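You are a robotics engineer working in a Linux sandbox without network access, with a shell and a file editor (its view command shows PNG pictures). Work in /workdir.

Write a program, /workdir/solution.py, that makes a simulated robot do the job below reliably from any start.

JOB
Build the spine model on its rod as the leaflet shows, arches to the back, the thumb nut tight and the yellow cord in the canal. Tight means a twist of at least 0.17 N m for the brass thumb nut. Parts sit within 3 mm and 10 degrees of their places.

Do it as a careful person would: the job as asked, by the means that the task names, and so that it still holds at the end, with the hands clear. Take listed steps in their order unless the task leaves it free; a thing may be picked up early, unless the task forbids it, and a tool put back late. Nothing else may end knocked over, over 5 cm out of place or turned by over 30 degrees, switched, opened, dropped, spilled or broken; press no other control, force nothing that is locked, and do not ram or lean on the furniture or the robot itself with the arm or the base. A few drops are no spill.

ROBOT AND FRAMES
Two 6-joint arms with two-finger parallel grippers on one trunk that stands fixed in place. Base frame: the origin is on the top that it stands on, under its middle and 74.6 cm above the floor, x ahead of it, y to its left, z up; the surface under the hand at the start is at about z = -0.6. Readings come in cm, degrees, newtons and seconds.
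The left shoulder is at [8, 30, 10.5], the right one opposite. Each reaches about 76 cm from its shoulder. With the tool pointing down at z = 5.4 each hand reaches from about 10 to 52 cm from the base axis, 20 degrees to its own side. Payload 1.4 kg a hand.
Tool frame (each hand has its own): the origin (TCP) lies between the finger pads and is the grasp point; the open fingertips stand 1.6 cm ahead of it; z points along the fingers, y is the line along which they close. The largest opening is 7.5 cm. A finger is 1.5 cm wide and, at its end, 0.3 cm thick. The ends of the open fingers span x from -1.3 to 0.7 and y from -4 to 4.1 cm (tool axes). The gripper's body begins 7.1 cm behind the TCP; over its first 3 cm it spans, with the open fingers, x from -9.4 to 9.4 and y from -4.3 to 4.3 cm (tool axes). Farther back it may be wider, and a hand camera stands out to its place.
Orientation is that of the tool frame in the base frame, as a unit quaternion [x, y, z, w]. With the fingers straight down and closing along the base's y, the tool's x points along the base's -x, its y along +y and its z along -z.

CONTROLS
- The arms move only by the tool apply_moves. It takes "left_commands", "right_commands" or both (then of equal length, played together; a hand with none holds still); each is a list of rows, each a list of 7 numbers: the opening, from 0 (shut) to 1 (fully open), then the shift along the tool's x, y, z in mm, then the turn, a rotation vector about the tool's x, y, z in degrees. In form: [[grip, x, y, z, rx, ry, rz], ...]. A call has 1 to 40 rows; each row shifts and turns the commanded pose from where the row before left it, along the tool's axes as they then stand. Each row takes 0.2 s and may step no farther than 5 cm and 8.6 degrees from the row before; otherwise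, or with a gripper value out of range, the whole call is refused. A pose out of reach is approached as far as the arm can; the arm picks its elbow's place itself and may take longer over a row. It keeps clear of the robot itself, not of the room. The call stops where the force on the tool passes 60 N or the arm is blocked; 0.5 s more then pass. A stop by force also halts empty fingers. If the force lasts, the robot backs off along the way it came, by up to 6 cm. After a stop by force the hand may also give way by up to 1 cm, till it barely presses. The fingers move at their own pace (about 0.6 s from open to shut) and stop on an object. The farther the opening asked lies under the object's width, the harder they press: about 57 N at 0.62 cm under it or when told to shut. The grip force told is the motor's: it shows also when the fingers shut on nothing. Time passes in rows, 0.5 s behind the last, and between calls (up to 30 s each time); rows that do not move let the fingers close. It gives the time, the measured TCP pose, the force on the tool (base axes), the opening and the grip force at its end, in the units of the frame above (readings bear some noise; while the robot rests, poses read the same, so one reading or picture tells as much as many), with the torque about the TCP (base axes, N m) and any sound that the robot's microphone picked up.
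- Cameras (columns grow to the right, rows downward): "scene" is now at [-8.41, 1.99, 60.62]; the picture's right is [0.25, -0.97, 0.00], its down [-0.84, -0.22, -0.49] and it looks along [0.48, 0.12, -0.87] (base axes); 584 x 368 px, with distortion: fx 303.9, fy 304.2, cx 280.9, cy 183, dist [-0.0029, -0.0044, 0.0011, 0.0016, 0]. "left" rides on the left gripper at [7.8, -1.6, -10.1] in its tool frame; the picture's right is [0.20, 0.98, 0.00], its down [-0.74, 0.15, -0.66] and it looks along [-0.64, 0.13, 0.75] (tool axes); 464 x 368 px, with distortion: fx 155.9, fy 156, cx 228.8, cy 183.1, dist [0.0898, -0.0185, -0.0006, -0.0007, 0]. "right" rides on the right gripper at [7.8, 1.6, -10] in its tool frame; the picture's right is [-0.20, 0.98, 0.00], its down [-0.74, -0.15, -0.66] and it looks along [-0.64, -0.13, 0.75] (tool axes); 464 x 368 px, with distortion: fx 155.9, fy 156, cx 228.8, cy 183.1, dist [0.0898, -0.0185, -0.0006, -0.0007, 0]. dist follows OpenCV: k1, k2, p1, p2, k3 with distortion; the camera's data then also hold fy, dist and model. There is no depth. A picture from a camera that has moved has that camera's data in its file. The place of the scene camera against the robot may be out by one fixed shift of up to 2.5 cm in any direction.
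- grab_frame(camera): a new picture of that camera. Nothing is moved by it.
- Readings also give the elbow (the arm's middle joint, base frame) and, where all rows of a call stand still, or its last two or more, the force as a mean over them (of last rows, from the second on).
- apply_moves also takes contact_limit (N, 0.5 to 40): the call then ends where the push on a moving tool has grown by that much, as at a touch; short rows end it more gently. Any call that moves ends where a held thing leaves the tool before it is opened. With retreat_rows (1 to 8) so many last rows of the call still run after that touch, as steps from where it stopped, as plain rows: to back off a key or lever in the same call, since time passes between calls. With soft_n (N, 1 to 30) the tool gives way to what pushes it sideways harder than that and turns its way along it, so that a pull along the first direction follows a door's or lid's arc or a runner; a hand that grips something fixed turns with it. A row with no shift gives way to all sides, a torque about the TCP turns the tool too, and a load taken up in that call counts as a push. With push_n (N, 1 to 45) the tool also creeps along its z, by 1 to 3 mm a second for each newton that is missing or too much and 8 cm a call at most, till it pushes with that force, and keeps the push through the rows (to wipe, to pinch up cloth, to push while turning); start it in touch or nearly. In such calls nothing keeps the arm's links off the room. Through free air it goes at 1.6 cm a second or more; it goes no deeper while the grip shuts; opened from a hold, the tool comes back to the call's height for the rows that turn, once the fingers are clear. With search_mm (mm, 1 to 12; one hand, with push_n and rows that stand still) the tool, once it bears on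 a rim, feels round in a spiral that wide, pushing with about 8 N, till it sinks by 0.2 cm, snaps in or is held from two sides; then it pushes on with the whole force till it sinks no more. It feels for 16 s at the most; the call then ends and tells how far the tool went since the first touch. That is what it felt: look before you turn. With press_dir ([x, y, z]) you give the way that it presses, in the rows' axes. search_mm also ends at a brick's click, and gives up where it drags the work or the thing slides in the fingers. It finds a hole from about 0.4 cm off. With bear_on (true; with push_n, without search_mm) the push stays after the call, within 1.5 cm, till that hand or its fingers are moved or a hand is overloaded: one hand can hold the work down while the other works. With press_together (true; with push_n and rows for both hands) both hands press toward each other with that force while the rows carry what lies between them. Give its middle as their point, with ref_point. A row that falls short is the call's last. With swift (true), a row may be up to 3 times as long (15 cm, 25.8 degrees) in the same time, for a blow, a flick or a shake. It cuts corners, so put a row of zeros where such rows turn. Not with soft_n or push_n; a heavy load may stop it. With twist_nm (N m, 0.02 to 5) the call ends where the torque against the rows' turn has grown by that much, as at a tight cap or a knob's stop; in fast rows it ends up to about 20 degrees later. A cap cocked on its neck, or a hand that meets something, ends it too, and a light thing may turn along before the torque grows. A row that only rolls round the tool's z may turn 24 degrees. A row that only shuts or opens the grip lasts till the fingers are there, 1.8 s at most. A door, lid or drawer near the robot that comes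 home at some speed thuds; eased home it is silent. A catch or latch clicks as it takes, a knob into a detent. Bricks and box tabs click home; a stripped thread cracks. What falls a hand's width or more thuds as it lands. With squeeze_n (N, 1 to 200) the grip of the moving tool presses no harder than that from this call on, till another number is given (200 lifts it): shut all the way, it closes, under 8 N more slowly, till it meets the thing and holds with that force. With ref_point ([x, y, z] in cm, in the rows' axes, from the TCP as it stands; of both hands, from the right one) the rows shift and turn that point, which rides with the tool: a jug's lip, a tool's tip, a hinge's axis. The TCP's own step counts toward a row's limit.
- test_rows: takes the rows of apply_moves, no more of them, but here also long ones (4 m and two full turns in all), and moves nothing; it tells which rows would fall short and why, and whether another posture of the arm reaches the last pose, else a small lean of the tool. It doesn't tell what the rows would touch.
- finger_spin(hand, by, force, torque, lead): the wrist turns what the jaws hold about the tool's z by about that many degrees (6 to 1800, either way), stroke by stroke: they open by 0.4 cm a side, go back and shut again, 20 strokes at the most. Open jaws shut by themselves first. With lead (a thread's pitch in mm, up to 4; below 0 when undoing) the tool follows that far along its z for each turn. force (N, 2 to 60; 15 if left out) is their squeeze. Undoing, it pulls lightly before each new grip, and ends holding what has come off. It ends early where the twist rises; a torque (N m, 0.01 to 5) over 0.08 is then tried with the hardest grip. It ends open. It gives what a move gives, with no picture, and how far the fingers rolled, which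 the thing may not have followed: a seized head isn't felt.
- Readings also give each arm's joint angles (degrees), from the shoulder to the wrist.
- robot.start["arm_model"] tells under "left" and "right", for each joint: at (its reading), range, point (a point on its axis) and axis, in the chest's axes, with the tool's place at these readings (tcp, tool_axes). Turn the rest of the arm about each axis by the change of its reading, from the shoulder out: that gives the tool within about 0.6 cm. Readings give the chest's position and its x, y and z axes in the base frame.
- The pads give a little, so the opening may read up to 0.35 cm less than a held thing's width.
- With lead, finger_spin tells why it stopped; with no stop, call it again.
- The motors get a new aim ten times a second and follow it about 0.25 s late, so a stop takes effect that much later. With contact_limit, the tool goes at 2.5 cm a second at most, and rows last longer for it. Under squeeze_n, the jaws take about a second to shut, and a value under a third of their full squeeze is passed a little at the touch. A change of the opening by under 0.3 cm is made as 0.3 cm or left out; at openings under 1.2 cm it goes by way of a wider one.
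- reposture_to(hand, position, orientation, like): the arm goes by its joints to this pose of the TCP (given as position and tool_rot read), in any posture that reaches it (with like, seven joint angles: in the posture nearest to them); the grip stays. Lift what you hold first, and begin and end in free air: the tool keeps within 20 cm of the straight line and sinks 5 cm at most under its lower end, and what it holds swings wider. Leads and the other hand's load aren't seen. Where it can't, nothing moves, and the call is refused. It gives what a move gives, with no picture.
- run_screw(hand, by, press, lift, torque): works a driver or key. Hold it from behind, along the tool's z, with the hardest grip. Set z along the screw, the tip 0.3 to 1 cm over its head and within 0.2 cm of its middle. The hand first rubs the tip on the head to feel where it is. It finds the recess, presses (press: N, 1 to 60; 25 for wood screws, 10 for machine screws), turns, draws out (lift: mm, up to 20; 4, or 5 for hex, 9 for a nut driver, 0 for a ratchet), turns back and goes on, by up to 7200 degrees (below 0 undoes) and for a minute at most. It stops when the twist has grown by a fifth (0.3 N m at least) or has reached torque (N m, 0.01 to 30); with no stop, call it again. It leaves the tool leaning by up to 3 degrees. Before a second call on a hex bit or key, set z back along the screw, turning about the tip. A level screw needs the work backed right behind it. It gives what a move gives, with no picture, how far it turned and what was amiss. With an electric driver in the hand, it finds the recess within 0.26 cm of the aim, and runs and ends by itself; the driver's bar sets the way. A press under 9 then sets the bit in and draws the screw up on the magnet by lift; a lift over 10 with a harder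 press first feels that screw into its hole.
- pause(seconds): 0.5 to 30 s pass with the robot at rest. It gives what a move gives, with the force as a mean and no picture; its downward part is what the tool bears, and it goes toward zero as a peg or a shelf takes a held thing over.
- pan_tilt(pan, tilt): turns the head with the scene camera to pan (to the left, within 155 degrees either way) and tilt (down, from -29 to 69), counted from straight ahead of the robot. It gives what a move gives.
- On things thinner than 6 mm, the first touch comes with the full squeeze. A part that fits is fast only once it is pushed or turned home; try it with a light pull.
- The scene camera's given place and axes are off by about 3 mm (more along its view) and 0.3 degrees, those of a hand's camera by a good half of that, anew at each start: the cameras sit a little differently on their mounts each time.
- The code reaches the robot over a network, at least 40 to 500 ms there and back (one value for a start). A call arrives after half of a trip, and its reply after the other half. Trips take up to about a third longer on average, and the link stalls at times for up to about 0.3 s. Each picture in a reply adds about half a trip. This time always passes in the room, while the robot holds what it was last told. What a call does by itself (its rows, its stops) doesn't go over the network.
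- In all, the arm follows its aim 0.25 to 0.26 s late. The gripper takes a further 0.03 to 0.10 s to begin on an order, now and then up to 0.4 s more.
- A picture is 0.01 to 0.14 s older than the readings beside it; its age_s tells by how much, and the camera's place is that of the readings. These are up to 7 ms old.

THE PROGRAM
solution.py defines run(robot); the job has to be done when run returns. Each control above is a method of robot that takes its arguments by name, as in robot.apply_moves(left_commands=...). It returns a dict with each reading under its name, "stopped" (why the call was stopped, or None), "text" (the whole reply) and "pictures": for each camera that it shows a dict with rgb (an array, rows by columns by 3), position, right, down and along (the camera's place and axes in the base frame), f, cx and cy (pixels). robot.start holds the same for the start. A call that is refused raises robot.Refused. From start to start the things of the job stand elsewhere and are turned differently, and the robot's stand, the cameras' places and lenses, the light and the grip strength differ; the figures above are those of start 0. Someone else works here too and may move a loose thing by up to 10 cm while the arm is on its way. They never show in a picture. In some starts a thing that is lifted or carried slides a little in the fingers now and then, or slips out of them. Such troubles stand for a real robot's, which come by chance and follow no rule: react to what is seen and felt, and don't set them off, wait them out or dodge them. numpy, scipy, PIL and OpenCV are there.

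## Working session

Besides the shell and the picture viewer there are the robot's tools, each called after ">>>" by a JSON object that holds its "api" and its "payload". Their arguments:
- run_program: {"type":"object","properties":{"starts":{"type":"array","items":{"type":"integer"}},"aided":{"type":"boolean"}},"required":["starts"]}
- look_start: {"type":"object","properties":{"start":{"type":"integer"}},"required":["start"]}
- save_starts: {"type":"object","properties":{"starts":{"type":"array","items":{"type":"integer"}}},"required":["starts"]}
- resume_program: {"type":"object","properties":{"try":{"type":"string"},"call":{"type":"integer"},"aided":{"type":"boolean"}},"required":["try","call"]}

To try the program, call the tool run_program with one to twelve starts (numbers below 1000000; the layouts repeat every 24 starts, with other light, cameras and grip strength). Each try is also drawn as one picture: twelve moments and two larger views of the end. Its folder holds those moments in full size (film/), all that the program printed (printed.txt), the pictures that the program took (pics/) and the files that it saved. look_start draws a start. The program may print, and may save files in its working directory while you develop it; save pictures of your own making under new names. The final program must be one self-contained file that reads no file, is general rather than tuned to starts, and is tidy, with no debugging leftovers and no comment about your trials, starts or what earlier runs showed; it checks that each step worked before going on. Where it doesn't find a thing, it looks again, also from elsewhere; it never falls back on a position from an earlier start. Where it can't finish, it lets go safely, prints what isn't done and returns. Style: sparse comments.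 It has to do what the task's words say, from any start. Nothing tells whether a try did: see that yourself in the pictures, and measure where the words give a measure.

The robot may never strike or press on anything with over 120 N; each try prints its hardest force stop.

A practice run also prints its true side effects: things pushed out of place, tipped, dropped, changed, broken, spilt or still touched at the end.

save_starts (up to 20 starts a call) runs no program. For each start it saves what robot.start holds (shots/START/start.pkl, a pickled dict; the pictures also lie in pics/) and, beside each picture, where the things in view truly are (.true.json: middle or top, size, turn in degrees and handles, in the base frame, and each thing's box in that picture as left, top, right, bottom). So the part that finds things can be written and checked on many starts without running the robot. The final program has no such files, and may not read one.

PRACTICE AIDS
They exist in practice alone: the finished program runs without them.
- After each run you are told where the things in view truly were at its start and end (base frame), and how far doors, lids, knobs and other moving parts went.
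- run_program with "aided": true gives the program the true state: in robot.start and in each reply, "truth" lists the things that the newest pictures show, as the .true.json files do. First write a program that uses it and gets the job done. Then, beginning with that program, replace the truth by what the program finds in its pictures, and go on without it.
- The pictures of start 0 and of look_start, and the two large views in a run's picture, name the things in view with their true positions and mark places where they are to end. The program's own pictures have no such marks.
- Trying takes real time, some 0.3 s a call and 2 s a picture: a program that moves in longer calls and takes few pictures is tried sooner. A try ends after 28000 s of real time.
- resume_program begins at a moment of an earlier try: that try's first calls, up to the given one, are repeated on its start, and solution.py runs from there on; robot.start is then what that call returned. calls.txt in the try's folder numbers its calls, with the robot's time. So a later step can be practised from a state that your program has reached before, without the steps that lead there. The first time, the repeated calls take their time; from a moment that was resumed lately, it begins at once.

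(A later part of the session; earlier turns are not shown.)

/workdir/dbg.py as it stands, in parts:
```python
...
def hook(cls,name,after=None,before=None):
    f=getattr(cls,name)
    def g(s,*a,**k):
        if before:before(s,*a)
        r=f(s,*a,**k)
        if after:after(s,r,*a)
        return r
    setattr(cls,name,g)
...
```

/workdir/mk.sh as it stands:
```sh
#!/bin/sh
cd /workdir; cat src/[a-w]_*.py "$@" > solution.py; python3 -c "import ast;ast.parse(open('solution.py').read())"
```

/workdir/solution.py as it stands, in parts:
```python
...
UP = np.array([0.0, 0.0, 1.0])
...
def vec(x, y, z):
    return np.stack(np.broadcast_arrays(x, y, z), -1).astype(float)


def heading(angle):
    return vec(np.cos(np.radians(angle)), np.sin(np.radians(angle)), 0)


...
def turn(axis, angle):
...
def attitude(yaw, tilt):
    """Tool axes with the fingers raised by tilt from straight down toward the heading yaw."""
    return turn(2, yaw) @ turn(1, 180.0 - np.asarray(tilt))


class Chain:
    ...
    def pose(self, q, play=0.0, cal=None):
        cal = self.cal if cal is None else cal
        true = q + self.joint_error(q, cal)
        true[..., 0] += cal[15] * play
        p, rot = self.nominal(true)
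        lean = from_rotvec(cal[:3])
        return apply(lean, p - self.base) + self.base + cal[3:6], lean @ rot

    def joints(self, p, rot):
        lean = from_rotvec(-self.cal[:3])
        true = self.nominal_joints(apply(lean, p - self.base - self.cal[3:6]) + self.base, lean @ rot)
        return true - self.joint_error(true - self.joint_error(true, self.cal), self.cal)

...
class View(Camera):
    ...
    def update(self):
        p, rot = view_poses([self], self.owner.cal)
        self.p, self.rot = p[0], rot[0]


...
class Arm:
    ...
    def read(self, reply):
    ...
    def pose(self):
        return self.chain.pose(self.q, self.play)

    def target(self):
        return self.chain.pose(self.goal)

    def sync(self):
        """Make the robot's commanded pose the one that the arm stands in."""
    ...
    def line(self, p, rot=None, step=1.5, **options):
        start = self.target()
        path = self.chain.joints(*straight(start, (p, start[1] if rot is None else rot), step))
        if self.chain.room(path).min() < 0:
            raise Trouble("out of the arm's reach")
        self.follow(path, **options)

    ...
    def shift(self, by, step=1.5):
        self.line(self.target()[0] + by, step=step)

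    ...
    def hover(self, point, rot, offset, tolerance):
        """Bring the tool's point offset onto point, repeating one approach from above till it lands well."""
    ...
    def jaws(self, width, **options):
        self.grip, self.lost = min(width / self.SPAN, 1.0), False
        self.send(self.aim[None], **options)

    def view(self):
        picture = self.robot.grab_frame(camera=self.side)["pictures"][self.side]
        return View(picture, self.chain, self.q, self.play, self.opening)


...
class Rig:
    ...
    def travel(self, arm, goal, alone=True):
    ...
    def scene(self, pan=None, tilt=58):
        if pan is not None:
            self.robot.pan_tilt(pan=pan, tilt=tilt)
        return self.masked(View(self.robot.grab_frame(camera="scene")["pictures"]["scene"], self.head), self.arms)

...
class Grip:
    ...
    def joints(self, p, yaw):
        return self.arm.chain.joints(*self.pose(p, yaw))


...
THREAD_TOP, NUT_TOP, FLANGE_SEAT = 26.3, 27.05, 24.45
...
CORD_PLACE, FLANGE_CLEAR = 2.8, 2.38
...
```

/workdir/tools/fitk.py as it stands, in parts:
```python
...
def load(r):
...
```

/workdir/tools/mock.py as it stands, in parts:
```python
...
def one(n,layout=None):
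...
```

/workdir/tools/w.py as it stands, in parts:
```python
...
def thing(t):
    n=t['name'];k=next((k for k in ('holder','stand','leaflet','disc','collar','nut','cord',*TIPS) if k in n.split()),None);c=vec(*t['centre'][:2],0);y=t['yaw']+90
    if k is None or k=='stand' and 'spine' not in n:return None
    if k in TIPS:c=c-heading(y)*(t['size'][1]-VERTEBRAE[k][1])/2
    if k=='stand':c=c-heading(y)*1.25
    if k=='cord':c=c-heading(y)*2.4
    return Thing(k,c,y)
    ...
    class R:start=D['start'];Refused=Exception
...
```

```bash
cd /workdir && cat > x20.py <<'E'

def cordnow(j):
    T={t['name']:t for t in j.builder.reply.get('truth') or []}
    if 'spinal cord model' not in T:
        j.builder.view();j.scene();T={t['name']:t for _,L in TRUTH[-2:] for t in L}
    old={t['name']:t for _,L in TRUTH for t in L};c=T['spinal cord model'];old.update(T)
    sy=(old['spine stand']['yaw']+45)%90-45 if 'spine stand' in old else j.stand.yaw
    rod=np.mean([t['centre'][:2] for n,t in old.items() if n=='brass thumb nut']+[t['centre'][:2] for t in j.builder.reply.get('truth') or [] if t['name']=='spinal disc' and t['centre'][2]>14],0)
    j.twists=[round(old[k+' tipped vertebra']['yaw']+90-sy) for k in('green','blue','purple') if k+' tipped vertebra' in old]
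    return (np.array(c['centre'])-[*rod,old['brass thumb nut']['centre'][2]])@turn(2,sy),c.get('tilt') or 0
def pre(j,*a):
    if j.held.thing.kind=='cord' and len(a)>2:
        try:say('X real before',*cordnow(j))
        except Exception:print(traceback.format_exc())
hook(Handler,'release',None,pre)
def trials(j):
    arm,stand=j.builder,j.stand;R=turn(2,stand.yaw);back=heading(stand.yaw);rng=np.random.default_rng(int(abs(stand.p[0])*1e4))
    rot,corner=attitude(stand.yaw,46),vec(0.7,0,1.6)+arm.middle
    place=stand.p+(CORD_PLACE+0.25)*back+(FLANGE_SEAT+1.2)*UP
    arm.view();say('X real after',*cordnow(j),j.twists,arm.side)
    arm.jaws(3.4);arm.line(place+6*UP-rot@corner,rot,step=.9)
    tilt=lambda:np.degrees(np.arctan2(arm.pose()[1][:,2]@back,-arm.pose()[1][2,2]))
    def inhand(c):p,r=arm.pose();return (stand.p+R@c+26.35*UP-p)@r
    ways=[(2.95,0,1.7),(2.75,4,1.7),(3.05,-4,1.7),(2.85,0,0.1),(2.9,3,1.7),(2.6,7,1.7)];t0=time.time();bad=0
    for k in range(24):
        if time.time()-t0>800 or bad>2:break
        x,lean,height=ways[k%6];x+=rng.normal()*.05;y=rng.normal()*.09
        try:
            arm.hover(place,rot,corner,0.07 if k%4==0 else 0.2);arm.jaws(0,squeeze_n=25)
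            if k%4==0:
                a=cordnow(j);arm.shift(-1.2*UP,step=.4);b=cordnow(j);arm.shift(.9*UP,step=.4);arm.jaws(2.2)
                say('X press',*a,*b,'->',*cordnow(j),j.twists);arm.jaws(0,squeeze_n=25)
            arm.shift(3.6*UP,step=.9);c0,l0=cordnow(j);h0=tilt();o0=inhand(c0)
            pivot=stand.p+2.7*back+23*UP;p,r=arm.target();Q=R@turn(1,-7)@R.T
            arm.line(pivot+Q@(p-pivot),Q@r);c1,l1=cordnow(j);d=tilt()-h0;off=(o0+inhand(c1))/2
            own=np.clip((l1*l1-l0*l0-d*d)/(2*d),-l0-.5,l0+.5)
            arm.hover(stand.p+R@vec(x+.04*lean,y,22+height),attitude(stand.yaw,46+lean-own),off,0.12)
            a=cordnow(j);got=own+tilt()-h0;arm.jaws(arm.opening+.9);arm.jaws(3.4)
            say('X drop',k%6,'own',own,'lean',got,*a,'->',*cordnow(j),j.twists)
        except Exception:
            bad+=1;print(traceback.format_exc());arm.sync();arm.jaws(3.4);arm.shift(3*UP)
    arm.shift(5*UP,step=.9)
def safe(j,r):
    try:trials(j)
    except Exception:print(traceback.format_exc())
hook(Builder,'insert_cord',safe)
E
cat tools/mock.py | cut -c1-220; grep -n "def read" -A12 solution.py; grep -n "def line" -A10 solution.py; stat -c '%y %n' runs/069_*/printed.txt | cut -c12-20,36-; python3 - <<'E'
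import pickle
D=pickle.load(open('/workdir/runs/066_start318/D.pkl','rb'))
for m in D['mov'][-120:-100:4]:print(m[0],m[1],m[3]['yaws'],len(m[3]['stack']))
E
```

```text
import sys;sys.path.insert(0,'tools')
import w;from w import *
class Mock:
    class Refused(Exception):pass
    def __init__(s,st):
        s.start=st;s.ch={k:Chain(st,k) for k in('left','right')};s.d=dict(st);s.d['text']='';s.q={k:np.array(st[k+'_joint angles'],float)[JOINTS] for k in s.ch};s.P={k:s.ch[k].nominal(s.q[k]) for k in s.ch};s.calls=0;s.w
    def out(s,k):
        a=s.ch[k].nominal_joints(*s.P[k]);q=s.q[k]=np.clip(s.q[k],a-Arm.FRICTION,a+Arm.FRICTION);s.d[k+'_joint angles']=np.insert(q,2,0);s.d[k+'_position']=s.ch[k].nominal(q)[0];return dict(s.d)
    def apply_moves(s,**kw):
        for k in s.ch:
            for r in kw.get(k+'_commands',[]):
                assert norm(r[1:4])<50 and norm(r[4:])<8.6 and 0<=r[0]<=1,r
                p,R=s.P[k];s.P[k]=p+R@r[1:4]/10,R@from_rotvec(r[4:]);s.d[k+'_opening']=r[0]*7.5 or s.width;s.d['clock']+=.2;s.out(k)
        s.d['clock']+=.8;s.calls+=1;s.tw+='twist_nm' in kw;return dict(s.d,stopped='the torque grew' if 'twist_nm' in kw and s.tw>=10 else None)
    def reposture_to(s,hand,position,orientation):s.P[hand]=np.array(position),Rotation.from_quat(orientation).as_matrix();s.d['clock']+=.8;s.calls+=1;return s.out(hand)
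    def pause(s,seconds):return dict(s.d)
    def pan_tilt(s,pan,tilt):return dict(s.d)
    def grab_frame(s,camera):return s.start
def same(view,mask,t,*a):return Thing(t.kind,t.p,t.yaw,.9*(t.kind!='vertebra'),t.shape.colours)
w.locate=w.identify=same;w.rod_place=lambda v,p,*a:(LOG.append(f'rod{len(v)}'),p)[1];World.search=World.review=World.name_vertebrae=lambda *a:[]
LOG=[]
class B(Builder):
    def survey(s):
        for a in s.arms:s.fold(a)
        W=s.world=World.__new__(World);W.middle,W.yaw,T=s.layout;W.things=[same(0,0,Thing(*t)) for t in T];W.refuted=[];W.knocks=[]
        for k in W.missing():
            if k not in FIXTURES:
                k=next(c for c in TIPS if not W.all(c)) if k=='vertebra' else k;s.builder=s.arms[0];t=same(0,0,Thing(k,vec(20,-10,0)));sp,c=s.free_spots(t);t.p=sp[c[:,0].argmin(),0];W.things.append(t)
        return []
    def calibrate(s,*a):return 0
    def explore(s):pass
    def snug(s,*a):super().snug(*a);return [.4]
    def gauge(s,*a):return 2.4
    def pick(s,t,g):s.robot.width=g.width;LOG.append(f'{t.kind[:2]}{g.arm.side[0].upper()}{g.tilt}'+('*%.0f'%g.cost)*int(g.cost>abs(g.tilt)/40+.1) if (g.twist,g.tilt) not in((0,50),(0,55)) or g.arm is not s.builder else 
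    def tow(s,t,g,goal):LOG.append(f'<<tow {t.kind} {g.twist} {g.tilt} {t.p[:2].round()} {goal[:2].round()}>>');super().tow(t,g,goal)
    def recover(s):raise RuntimeError
def one(n,layout=None):
    m=Mock(ld(f'shots/{n%24}/start.pkl'));job=B(m);job.layout=layout or ld('v/layouts.pkl')[n];LOG.clear();t0=time.time()
    try:
        job.prepare()
        for i,k in enumerate(ORDER,1):
            try:job.mount(k,i)
            except Trouble as e:
                LOG.append(f'<<{k}: {e}>>');job.held=None;job.world.things=[t for t in job.world.things if t.kind!=k or k=='disc'];job.world.things.append(Thing(k,job.stand.p+job.top*UP,job.stand.yaw))
        m.width=2.3;job.tighten();job.lay_cord();job.park(job.builder)
    except Trouble as e:LOG.append(f'<<{e}>>')
    print(n,job.builder.side[0],round(m.d['clock']),m.calls,round(time.time()-t0),' '.join(LOG).replace(' .','.'),flush=True);return job
if __name__=='__main__':
    for n in map(int,sys.argv[1:]):one(n)
491:    def read(self, reply):
492-        q = np.array(reply[self.side + "_joint angles"], float)[JOINTS]
493-        p = self.chain.nominal(q + np.eye(7, 6, -1) * 0.1)[0]
494-        slope = (p[1:] - p[0]) * 10
495-        q += slope @ np.linalg.solve(slope.T @ slope + 0.12 * np.eye(3), reply[self.side + "_position"] - p[0])
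496-        if self.q is not None:
497-            self.play = np.clip(self.play + (q[0] - self.q[0]) / 0.12, -1, 1)
498-        self.q, self.reply = q, reply
499-        self.lost |= "left the tool" in (reply.get("stopped") or "")
500-        self.opening = reply[self.side + "_opening"]
501-
502-    def pose(self):
503-        return self.chain.pose(self.q, self.play)
542:    def line(self, p, rot=None, step=1.5, **options):
543-        start = self.target()
544-        path = self.chain.joints(*straight(start, (p, start[1] if rot is None else rot), step))
545-        if self.chain.room(path).min() < 0:
546-            raise Trouble("out of the arm's reach")
547-        self.follow(path, **options)
548-
549-    def sweep(self, corners):
550-        """The postures, one for each row, from where the arm is through these corners."""
551-        path = [self.goal]
552-        for corner in corners:
12:42:33. runs/069_start364/printed.txt
12:36:12. runs/069_start365/printed.txt
12:42:33. runs/069_start366/printed.txt
12:33:41. runs/069_start367/printed.txt
12:42:21. runs/069_start368/printed.txt
12:39:12. runs/069_start369/printed.txt
12:48:23. runs/069_start370/printed.txt
12:33:06. runs/069_start371/printed.txt
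12:42:51. runs/069_start372/printed.txt
12:39:15. runs/069_start373/printed.txt
12:36:06. runs/069_start374/printed.txt
12:37:12. runs/069_start375/printed.txt
607 reposture_to [-43.0, -98.0, -96.0] 13
611 reposture_to [-47.0, -98.0, -96.0] 13
615 apply_moves [-47.0, -98.0, -96.0] 13
619 pause [-47.0, -98.0, -96.0] 13
623 pause [-52.0, -98.0, -96.0] 13
```

```bash
cd /workdir && { cat sol_v5.py; printf '\n\ndef run(robot):\n    print(robot.start["clock"])\n'; } > solution.py
```

```text
(no output)
```

>>> {"api": "resume_program", "payload": {"try": "069_start374", "call": 1}}

```text
start 374: the program ran to its end; ended at 1 s after 0 calls; force stops 0; side effects: none; picture: runs/070_start374/film.png
truly, at the start (base frame, cm): spinal disc middle [46.5, -34.0, -0.3], turned 146.0 degrees; red tipped vertebra middle [14.6, -7.9, 0.6], turned 120.0 degrees; spinal disc middle [57.9, -26.3, -0.3], turned -103.0 degrees; orange tipped vertebra middle [21.1, -24.2, 0.6], turned -48.0 degrees; spinal disc middle [30.7, -40.5, -0.3], turned 131.0 degrees; yellow tipped vertebra middle [17.4, 20.8, 0.5], turned 17.0 degrees; spinal disc middle [53.1, -14.8, -0.3], turned -154.0 degrees; green tipped vertebra middle [43.7, 1.6, 0.5], turned -48.0 degrees; spinal disc middle [38.7, -34.9, -0.3], turned -105.0 degrees; blue tipped vertebra middle [34.4, 25.9, 0.5], turned -141.0 degrees; spinal disc middle [29.7, -56.9, -0.3], turned -6.0 degrees; purple tipped vertebra middle [30.3, 13.6, 0.4], turned -69.0 degrees; black collar middle [52.9, -30.1, -0.3], turned -11.0 degrees; spinal cord model middle [39.5, -48.8, 0.1], turned -152.0 degrees; brass thumb nut middle [70.4, -50.6, 0.0], turned 95.0 degrees; spine stand middle [38.5, -17.7, 12.9],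 turned -83.0 degrees
truly, at the end (base frame, cm): spinal disc middle [46.5, -34.0, -0.3], turned 146.0 degrees; red tipped vertebra middle [14.6, -7.9, 0.6], turned 120.0 degrees; spinal disc middle [57.9, -26.3, -0.3], turned -103.0 degrees; orange tipped vertebra middle [21.1, -24.2, 0.6], turned -48.0 degrees; spinal disc middle [30.7, -40.5, -0.3], turned 131.0 degrees; yellow tipped vertebra middle [17.4, 20.8, 0.5], turned 17.0 degrees; spinal disc middle [53.1, -14.8, -0.3], turned -154.0 degrees; green tipped vertebra middle [43.7, 1.6, 0.5], turned -48.0 degrees; spinal disc middle [38.7, -34.9, -0.3], turned -105.0 degrees; blue tipped vertebra middle [34.4, 25.9, 0.5], turned -141.0 degrees; spinal disc middle [29.7, -56.9, -0.3], turned -6.0 degrees; purple tipped vertebra middle [30.3, 13.6, 0.4], turned -69.0 degrees; black collar middle [52.9, -30.1, -0.3], turned -11.0 degrees; spinal cord model middle [39.5, -48.8, 0.1], turned -152.0 degrees; brass thumb nut middle [70.4, -50.6, 0.0], turned 95.0 degrees; spine stand middle [38.5, -17.7, 12.9], turned -83.0 degrees
0.8
```

```bash
cd /workdir && cp sol_v5.py solution.py && cat > /tmp/dry.py <<'E'
import sys;sys.path.insert(0,'tools')
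import mock,w,traceback,time
from w import *
j=mock.one(3)
g=vars(w);g.update(traceback=traceback,hook=lambda *a:0,say=lambda *a:print(*[round(float(x),2) if isinstance(x,(float,np.floating)) else x for x in a]),TRUTH=[])
exec(open('x20.py').read(),g)
L=[dict(name='spinal cord model',centre=list(j.stand.p+2.8*heading(j.stand.yaw)+25.6*UP),tilt=3,yaw=0),dict(name='brass thumb nut',centre=list(j.stand.p+26.35*UP),yaw=0),dict(name='spinal disc',centre=list(j.stand.p+20*UP),yaw=0),dict(name='spine stand',centre=[0,0,0],yaw=j.stand.yaw-90),dict(name='purple tipped vertebra',centre=[0,0,0],yaw=j.stand.yaw-91)]
g['TRUTH'].append((0,L));j.robot.d['truth']=L
a=j.builder;j.travel(a,a.chain.joints(j.stand.p+2.8*heading(j.stand.yaw)+31*UP,attitude(j.stand.yaw,73)))
g['trials'](j)
E
python3 /tmp/dry.py 2>&1 | cut -c1-170 | head -14
```

```text
3 l 841 443 19 rod5 diR51*2. reL0.. orL-20.. yeL0.. grL0... diL-20. puL0.. nuR25. rod5 coR0 coL-8 <<the cord's yellow knob does not show above the canal>>
X real after [ 2.8  -0.   -0.75] 3 [-1] left
X press [ 2.8  -0.   -0.75] 3 [ 2.8  -0.   -0.75] 3 -> [ 2.8  -0.   -0.75] 3 [-1]
X drop 0 own -3.5 lean 0.0 [ 2.8  -0.   -0.75] 3 -> [ 2.8  -0.   -0.75] 3 [-1]
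X drop 1 own -3.5 lean 4.0 [ 2.8  -0.   -0.75] 3 -> [ 2.8  -0.   -0.75] 3 [-1]
X drop 2 own -3.5 lean -4.0 [ 2.8  -0.   -0.75] 3 -> [ 2.8  -0.   -0.75] 3 [-1]
X drop 3 own -3.5 lean 0.0 [ 2.8  -0.   -0.75] 3 -> [ 2.8  -0.   -0.75] 3 [-1]
X press [ 2.8  -0.   -0.75] 3 [ 2.8  -0.   -0.75] 3 -> [ 2.8  -0.   -0.75] 3 [-1]
X drop 4 own -3.5 lean 3.0 [ 2.8  -0.   -0.75] 3 -> [ 2.8  -0.   -0.75] 3 [-1]
X drop 5 own -3.5 lean 7.0 [ 2.8  -0.   -0.75] 3 -> [ 2.8  -0.   -0.75] 3 [-1]
X drop 0 own -3.5 lean 0.0 [ 2.8  -0.   -0.75] 3 -> [ 2.8  -0.   -0.75] 3 [-1]
X drop 1 own -3.5 lean 4.0 [ 2.8  -0.   -0.75] 3 -> [ 2.8  -0.   -0.75] 3 [-1]
X press [ 2.8  -0.   -0.75] 3 [ 2.8  -0.   -0.75] 3 -> [ 2.8  -0.   -0.75] 3 [-1]
X drop 2 own -3.5 lean -4.0 [ 2.8  -0.   -0.75] 3 -> [ 2.8  -0.   -0.75] 3 [-1]
```

```bash
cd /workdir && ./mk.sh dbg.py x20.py
```

```text
(no output)
```

>>> {"api": "run_program", "payload": {"starts": [374,366,222,221,109,234], "aided": true}}

```text
start 374: the program ran to its end; ended at 1539 s after 952 calls; force stops 0; side effects: none; picture: runs/071_start374/film.png
truly, at the start (base frame, cm): spinal disc middle [46.5, -34.0, -0.3], turned 146.0 degrees; red tipped vertebra middle [14.6, -7.9, 0.6], turned 120.0 degrees; spinal disc middle [57.9, -26.3, -0.3], turned -103.0 degrees; orange tipped vertebra middle [21.1, -24.2, 0.6], turned -48.0 degrees; spinal disc middle [30.7, -40.5, -0.3], turned 131.0 degrees; yellow tipped vertebra middle [17.4, 20.8, 0.5], turned 17.0 degrees; spinal disc middle [53.1, -14.8, -0.3], turned -154.0 degrees; green tipped vertebra middle [43.7, 1.6, 0.5], turned -48.0 degrees; spinal disc middle [38.7, -34.9, -0.3], turned -105.0 degrees; blue tipped vertebra middle [34.4, 25.9, 0.5], turned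 -141.0 degrees; spinal disc middle [29.7, -56.9, -0.3], turned -6.0 degrees; purple tipped vertebra middle [30.3, 13.6, 0.4], turned -69.0 degrees; black collar middle [52.9, -30.1, -0.3], turned -11.0 degrees; spinal cord model middle [39.5, -48.8, 0.1], turned -152.0 degrees; brass thumb nut middle [70.4, -50.6, 0.0], turned 95.0 degrees; spine stand middle [38.5, -17.7, 12.9], turned -83.0 degrees
truly, at the end (base frame, cm): spinal disc middle [37.4, -17.9, 11.8], turned 96.0 degrees; red tipped vertebra middle [40.0, -17.6, 6.9], turned -83.0 degrees; spinal disc middle [37.3, -17.9, 8.5], turned -84.0 degrees; orange tipped vertebra middle [40.1, -17.6, 10.2], turned -84.0 degrees; spinal disc middle [37.3, -17.9, 18.2], turned 94.0 degrees; yellow tipped vertebra middle [40.1, -17.6, 13.5], turned -85.0 degrees; green tipped vertebra middle [40.1, -17.7, 16.7], turned -85.0 degrees; spinal disc middle [37.4, -17.9, 15.1], turned -86.0 degrees; blue tipped vertebra middle [40.1, -17.7, 19.8], turned -85.0 degrees; spinal disc middle [37.3, -17.9, 21.4], turned 94.0 degrees; purple tipped vertebra middle [40.2, -17.7, 22.9], turned -86.0 degrees; black collar middle [37.3, -17.8, 24.4], turned -15.0 degrees; spinal cord model middle [40.0, -17.4, 21.2], turned 121.0 degrees; brass thumb nut middle [37.3, -17.9, 25.6], turned -136.0 degrees

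start 366: the program ran to its end; ended at 1566 s after 916 calls; force stops 0; side effects: none; picture: runs/071_start366/film.png
truly, at the start (base frame, cm): spinal disc middle [52.2, -1.8, -0.1], turned -79.0 degrees; red tipped vertebra middle [45.8, 50.5, 0.8], turned -88.0 degrees; spinal disc middle [11.4, 13.6, -0.1], turned 111.0 degrees; orange tipped vertebra middle [33.0, 34.7, 0.8], turned -107.0 degrees; spinal disc middle [49.4, -14.3, -0.1], turned -41.0 degrees; yellow tipped vertebra middle [14.6, 62.6, 0.8], turned 35.0 degrees; spinal disc middle [22.4, -18.9, -0.1], turned -57.0 degrees; green tipped vertebra middle [45.5, 35.9, 0.7], turned 91.0 degrees; spinal disc middle [32.8, -13.9, -0.1], turned 157.0 degrees; blue tipped vertebra middle [44.6, 62.6, 0.7], turned 11.0 degrees; spinal disc middle [57.6, 16.2, -0.1], turned -142.0 degrees; purple tipped vertebra middle [20.2, 46.1, 0.6], turned 162.0 degrees; black collar middle [19.3, -6.3, 0.0], turned 49.0 degrees; spinal cord model middle [47.6, -2.2, 0.6], turned -107.0 degrees; brass thumb nut middle [7.0, -4.6, 0.2], turned 114.0 degrees; cord holder middle [41.9, -22.6, 3.4], turned -96.0 degrees
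truly, at the end (base frame, cm): spinal disc middle [36.7, 17.3, 8.8], turned -96.0 degrees; red tipped vertebra middle [39.3, 16.9, 7.2], turned -97.0 degrees; spinal disc middle [36.7, 17.3, 18.5], turned 85.0 degrees; orange tipped vertebra middle [39.4, 17.0, 10.5], turned -96.0 degrees; spinal disc middle [36.8, 17.3, 12.1], turned 84.0 degrees; yellow tipped vertebra middle [39.5, 17.0, 13.7], turned -96.0 degrees; spinal disc middle [36.7, 17.3, 21.7], turned 85.0 degrees; green tipped vertebra middle [39.4, 17.0, 17.0], turned -95.0 degrees; spinal disc middle [36.7, 17.3, 15.3], turned -96.0 degrees; blue tipped vertebra middle [39.6, 17.0, 20.1], turned -95.0 degrees; purple tipped vertebra middle [39.6, 17.0, 23.2], turned -95.0 degrees; black collar middle [36.7, 17.3, 24.7], turned 121.0 degrees; spinal cord model middle [39.4, 16.8, 21.5], turned 58.0 degrees; brass thumb nut middle [36.7, 17.2, 25.9], turned 111.0 degrees

start 222: the program ran to its end; ended at 1425 s after 885 calls; force stops 0; side effects: none; picture: runs/071_start222/film.png
truly, at the start (base frame, cm): spinal disc middle [52.2, -1.8, -0.1], turned -79.0 degrees; red tipped vertebra middle [45.8, 50.5, 0.8], turned -88.0 degrees; spinal disc middle [11.4, 13.6, -0.1], turned 111.0 degrees; orange tipped vertebra middle [33.0, 34.7, 0.8], turned -107.0 degrees; spinal disc middle [49.4, -14.3, -0.1], turned -41.0 degrees; yellow tipped vertebra middle [14.6, 62.6, 0.8], turned 35.0 degrees; spinal disc middle [22.4, -18.9, -0.1], turned -57.0 degrees; green tipped vertebra middle [45.5, 35.9, 0.7], turned 91.0 degrees; spinal disc middle [32.8, -13.9, -0.1], turned 157.0 degrees; blue tipped vertebra middle [44.6, 62.6, 0.7], turned 11.0 degrees; spinal disc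 middle [57.6, 16.2, -0.1], turned -142.0 degrees; purple tipped vertebra middle [20.2, 46.1, 0.6], turned 162.0 degrees; black collar middle [19.3, -6.3, 0.0], turned 49.0 degrees; spinal cord model middle [47.6, -2.9, 0.3], turned -111.0 degrees; brass thumb nut middle [7.0, -4.6, 0.2], turned 114.0 degrees; cord holder middle [41.9, -22.6, 3.4], turned -96.0 degrees
truly, at the end (base frame, cm): spinal disc middle [36.5, 17.4, 8.8], turned -100.0 degrees; red tipped vertebra middle [39.2, 16.9, 7.2], turned -101.0 degrees; spinal disc middle [36.5, 17.4, 18.5], turned 83.0 degrees; orange tipped vertebra middle [39.2, 16.9, 10.5], turned -101.0 degrees; spinal disc middle [36.5, 17.4, 12.1], turned 81.0 degrees; yellow tipped vertebra middle [39.3, 16.9, 13.7], turned -99.0 degrees; spinal disc middle [36.5, 17.4, 21.7], turned 83.0 degrees; green tipped vertebra middle [39.3, 17.0, 17.0], turned -98.0 degrees; spinal disc middle [36.5, 17.4, 15.3], turned -99.0 degrees; blue tipped vertebra middle [39.3, 17.0, 20.1], turned -99.0 degrees; spinal disc middle [36.5, 17.4, 5.5], turned -99.0 degrees; purple tipped vertebra middle [39.3, 17.0, 23.2], turned -98.0 degrees; black collar middle [36.5, 17.4, 24.7], turned 121.0 degrees; spinal cord model middle [38.7, 16.8, 21.8], turned 51.0 degrees; brass thumb nut middle [36.5, 17.3, 25.9], turned 100.0 degrees

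start 221: the program ran to its end; ended at 1713 s after 1013 calls; force stops 0; side effects: none; picture: runs/071_start221/film.png
truly, at the start (base frame, cm): spinal disc middle [8.6, -7.2, -0.1], turned 17.0 degrees; red tipped vertebra middle [35.4, 31.8, 0.8], turned 62.0 degrees; spinal disc middle [42.0, -11.7, -0.1], turned -24.0 degrees; orange tipped vertebra middle [12.2, 49.3, 0.8], turned 123.0 degrees; spinal disc middle [29.9, -12.6, -0.1], turned -14.0 degrees; yellow tipped vertebra middle [28.3, 62.7, 0.7], turned -150.0 degrees; spinal disc middle [12.7, 13.7, -0.1], turned -111.0 degrees; green tipped vertebra middle [47.3, 27.1, 0.7], turned 77.0 degrees; spinal disc middle [50.2, -14.3, -0.1], turned -24.0 degrees; blue tipped vertebra middle [48.1, 50.1, 0.7], turned -76.0 degrees; spinal disc middle [52.2, 0.9, -0.1], turned -62.0 degrees; purple tipped vertebra middle [17.5, 29.9, 0.6], turned -35.0 degrees; black collar middle [38.3, -0.4, -0.1], turned -48.0 degrees; spinal cord model middle [53.4, -14.5, 0.7], turned 93.0 degrees; brass thumb nut middle [40.5, -6.4, 0.2], turned 175.0 degrees; cord holder middle [39.2, -25.8, 3.4], turned -97.0 degrees
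truly, at the end (base frame, cm): spinal disc middle [34.3, 14.0, 21.6], turned 83.0 degrees; red tipped vertebra middle [37.0, 13.7, 7.1], turned -98.0 degrees; spinal disc middle [34.3, 14.0, 8.7], turned 83.0 degrees; orange tipped vertebra middle [37.0, 13.6, 10.4], turned -98.0 degrees; spinal disc middle [34.4, 14.0, 15.3], turned 82.0 degrees; yellow tipped vertebra middle [37.1, 13.6, 13.7], turned -98.0 degrees; spinal disc middle [34.3, 14.1, 18.5], turned -98.0 degrees; green tipped vertebra middle [37.1, 13.6, 16.9], turned -98.0 degrees; spinal disc middle [34.4, 14.1, 12.0], turned 82.0 degrees; blue tipped vertebra middle [37.1, 13.6, 20.0], turned -98.0 degrees; purple tipped vertebra middle [37.1, 13.6, 23.1], turned -98.0 degrees; black collar middle [34.3, 14.1, 24.6], turned -30.0 degrees; spinal cord model middle [37.0, 13.9, 21.4], turned 121.0 degrees; brass thumb nut middle [34.3, 14.0, 25.8], turned -28.0 degrees

start 109: the program ran to its end; ended at 1861 s after 936 calls; force stops 0; side effects: none; picture: runs/071_start109/film.png
truly, at the start (base frame, cm): spinal disc middle [25.8, -2.1, 0.3], turned 131.0 degrees; red tipped vertebra middle [47.2, 45.0, 1.2], turned 90.0 degrees; spinal disc middle [41.8, -16.3, 0.3], turned 19.0 degrees; orange tipped vertebra middle [20.0, 35.3, 1.2], turned 130.0 degrees; spinal disc middle [47.0, -29.2, 0.3], turned 101.0 degrees; yellow tipped vertebra middle [23.8, 55.1, 1.2], turned -57.0 degrees; spinal disc middle [58.4, 2.9, 0.3], turned -6.0 degrees; green tipped vertebra middle [42.7, 34.4, 1.1], turned 90.0 degrees; spinal disc middle [40.0, -1.9, 0.3], turned 144.0 degrees; blue tipped vertebra middle [41.0, 63.8, 1.1], turned -134.0 degrees; spinal disc middle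 [27.0, -27.5, 0.3], turned 139.0 degrees; purple tipped vertebra middle [17.7, 17.8, 1.0], turned 69.0 degrees; black collar middle [14.2, -19.5, 0.4], turned 127.0 degrees; spinal cord model middle [16.1, -11.8, 0.7], turned 44.0 degrees; brass thumb nut middle [20.8, 9.3, 0.6], turned -85.0 degrees; cord holder middle [37.7, -24.8, 3.8], turned -99.0 degrees
truly, at the end (base frame, cm): spinal disc middle [34.2, 15.2, 12.5], turned -98.0 degrees; red tipped vertebra middle [36.8, 14.7, 7.6], turned -100.0 degrees; spinal disc middle [34.2, 15.2, 15.7], turned 81.0 degrees; orange tipped vertebra middle [36.9, 14.8, 10.9], turned -99.0 degrees; spinal disc middle [34.2, 15.2, 18.9], turned -97.0 degrees; yellow tipped vertebra middle [36.9, 14.7, 14.1], turned -100.0 degrees; green tipped vertebra middle [36.9, 14.8, 17.4], turned -98.0 degrees; spinal disc middle [34.2, 15.1, 9.2], turned -98.0 degrees; blue tipped vertebra middle [36.9, 14.8, 20.5], turned -98.0 degrees; spinal disc middle [34.2, 15.2, 22.1], turned -98.0 degrees; purple tipped vertebra middle [37.0, 14.8, 23.6], turned -98.0 degrees; black collar middle [34.1, 15.2, 25.1], turned -144.0 degrees; spinal cord model middle [36.9, 14.5, 21.9], turned 64.0 degrees; brass thumb nut middle [34.2, 15.2, 26.3], turned -54.0 degrees

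start 234: the program ran to its end; ended at 1701 s after 1064 calls; force stops 0; side effects: none; picture: runs/071_start234/film.png
truly, at the start (base frame, cm): spinal disc middle [29.4, -59.7, 0.3], turned 86.0 degrees; red tipped vertebra middle [39.1, 12.8, 1.1], turned -107.0 degrees; spinal disc middle [28.6, -38.2, 0.3], turned -70.0 degrees; orange tipped vertebra middle [20.1, -16.0, 1.1], turned 171.0 degrees; spinal disc middle [48.4, -31.1, 0.3], turned 46.0 degrees; yellow tipped vertebra middle [23.1, 29.9, 1.1], turned 73.0 degrees; spinal disc middle [34.1, 0.4, 0.3], turned -95.0 degrees; green tipped vertebra middle [43.3, -3.7, 1.1], turned -20.0 degrees; spinal disc middle [19.7, -67.1, 0.3], turned -25.0 degrees; blue tipped vertebra middle [34.7, 31.0, 1.1], turned -1.0 degrees; spinal disc middle [48.9, -39.5, 0.3], turned -98.0 degrees; purple tipped vertebra middle [17.2, 11.8, 1.0], turned -161.0 degrees; spinal cord model middle [19.9, -66.1, 1.1], turned -95.0 degrees; brass thumb nut middle [21.4, -52.6, 0.6], turned -88.0 degrees; spine stand middle [36.4, -18.7, 13.5], turned -94.0 degrees; cord holder middle [42.1, -58.2, 3.8], turned -94.0 degrees
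truly, at the end (base frame, cm): spinal disc middle [35.1, -18.5, 18.8], turned 85.0 degrees; red tipped vertebra middle [37.8, -18.8, 7.5], turned -96.0 degrees; spinal disc middle [35.2, -18.5, 15.6], turned -96.0 degrees; orange tipped vertebra middle [37.8, -18.7, 10.8], turned -94.0 degrees; yellow tipped vertebra middle [37.9, -18.8, 14.0], turned -95.0 degrees; spinal disc middle [35.2, -18.5, 12.4], turned -94.0 degrees; green tipped vertebra middle [37.9, -18.8, 17.3], turned -93.0 degrees; spinal disc middle [35.1, -18.6, 22.0], turned 85.0 degrees; blue tipped vertebra middle [37.9, -18.7, 20.4], turned -93.0 degrees; spinal disc middle [35.2, -18.5, 9.1], turned -94.0 degrees; purple tipped vertebra middle [37.9, -18.8, 23.5], turned -96.0 degrees; black collar middle [35.1, -18.5, 25.0], turned 144.0 degrees; spinal cord model middle [37.9, -18.7, 21.8], turned 86.0 degrees; brass thumb nut middle [35.1, -18.6, 26.2], turned 119.0 degrees
```

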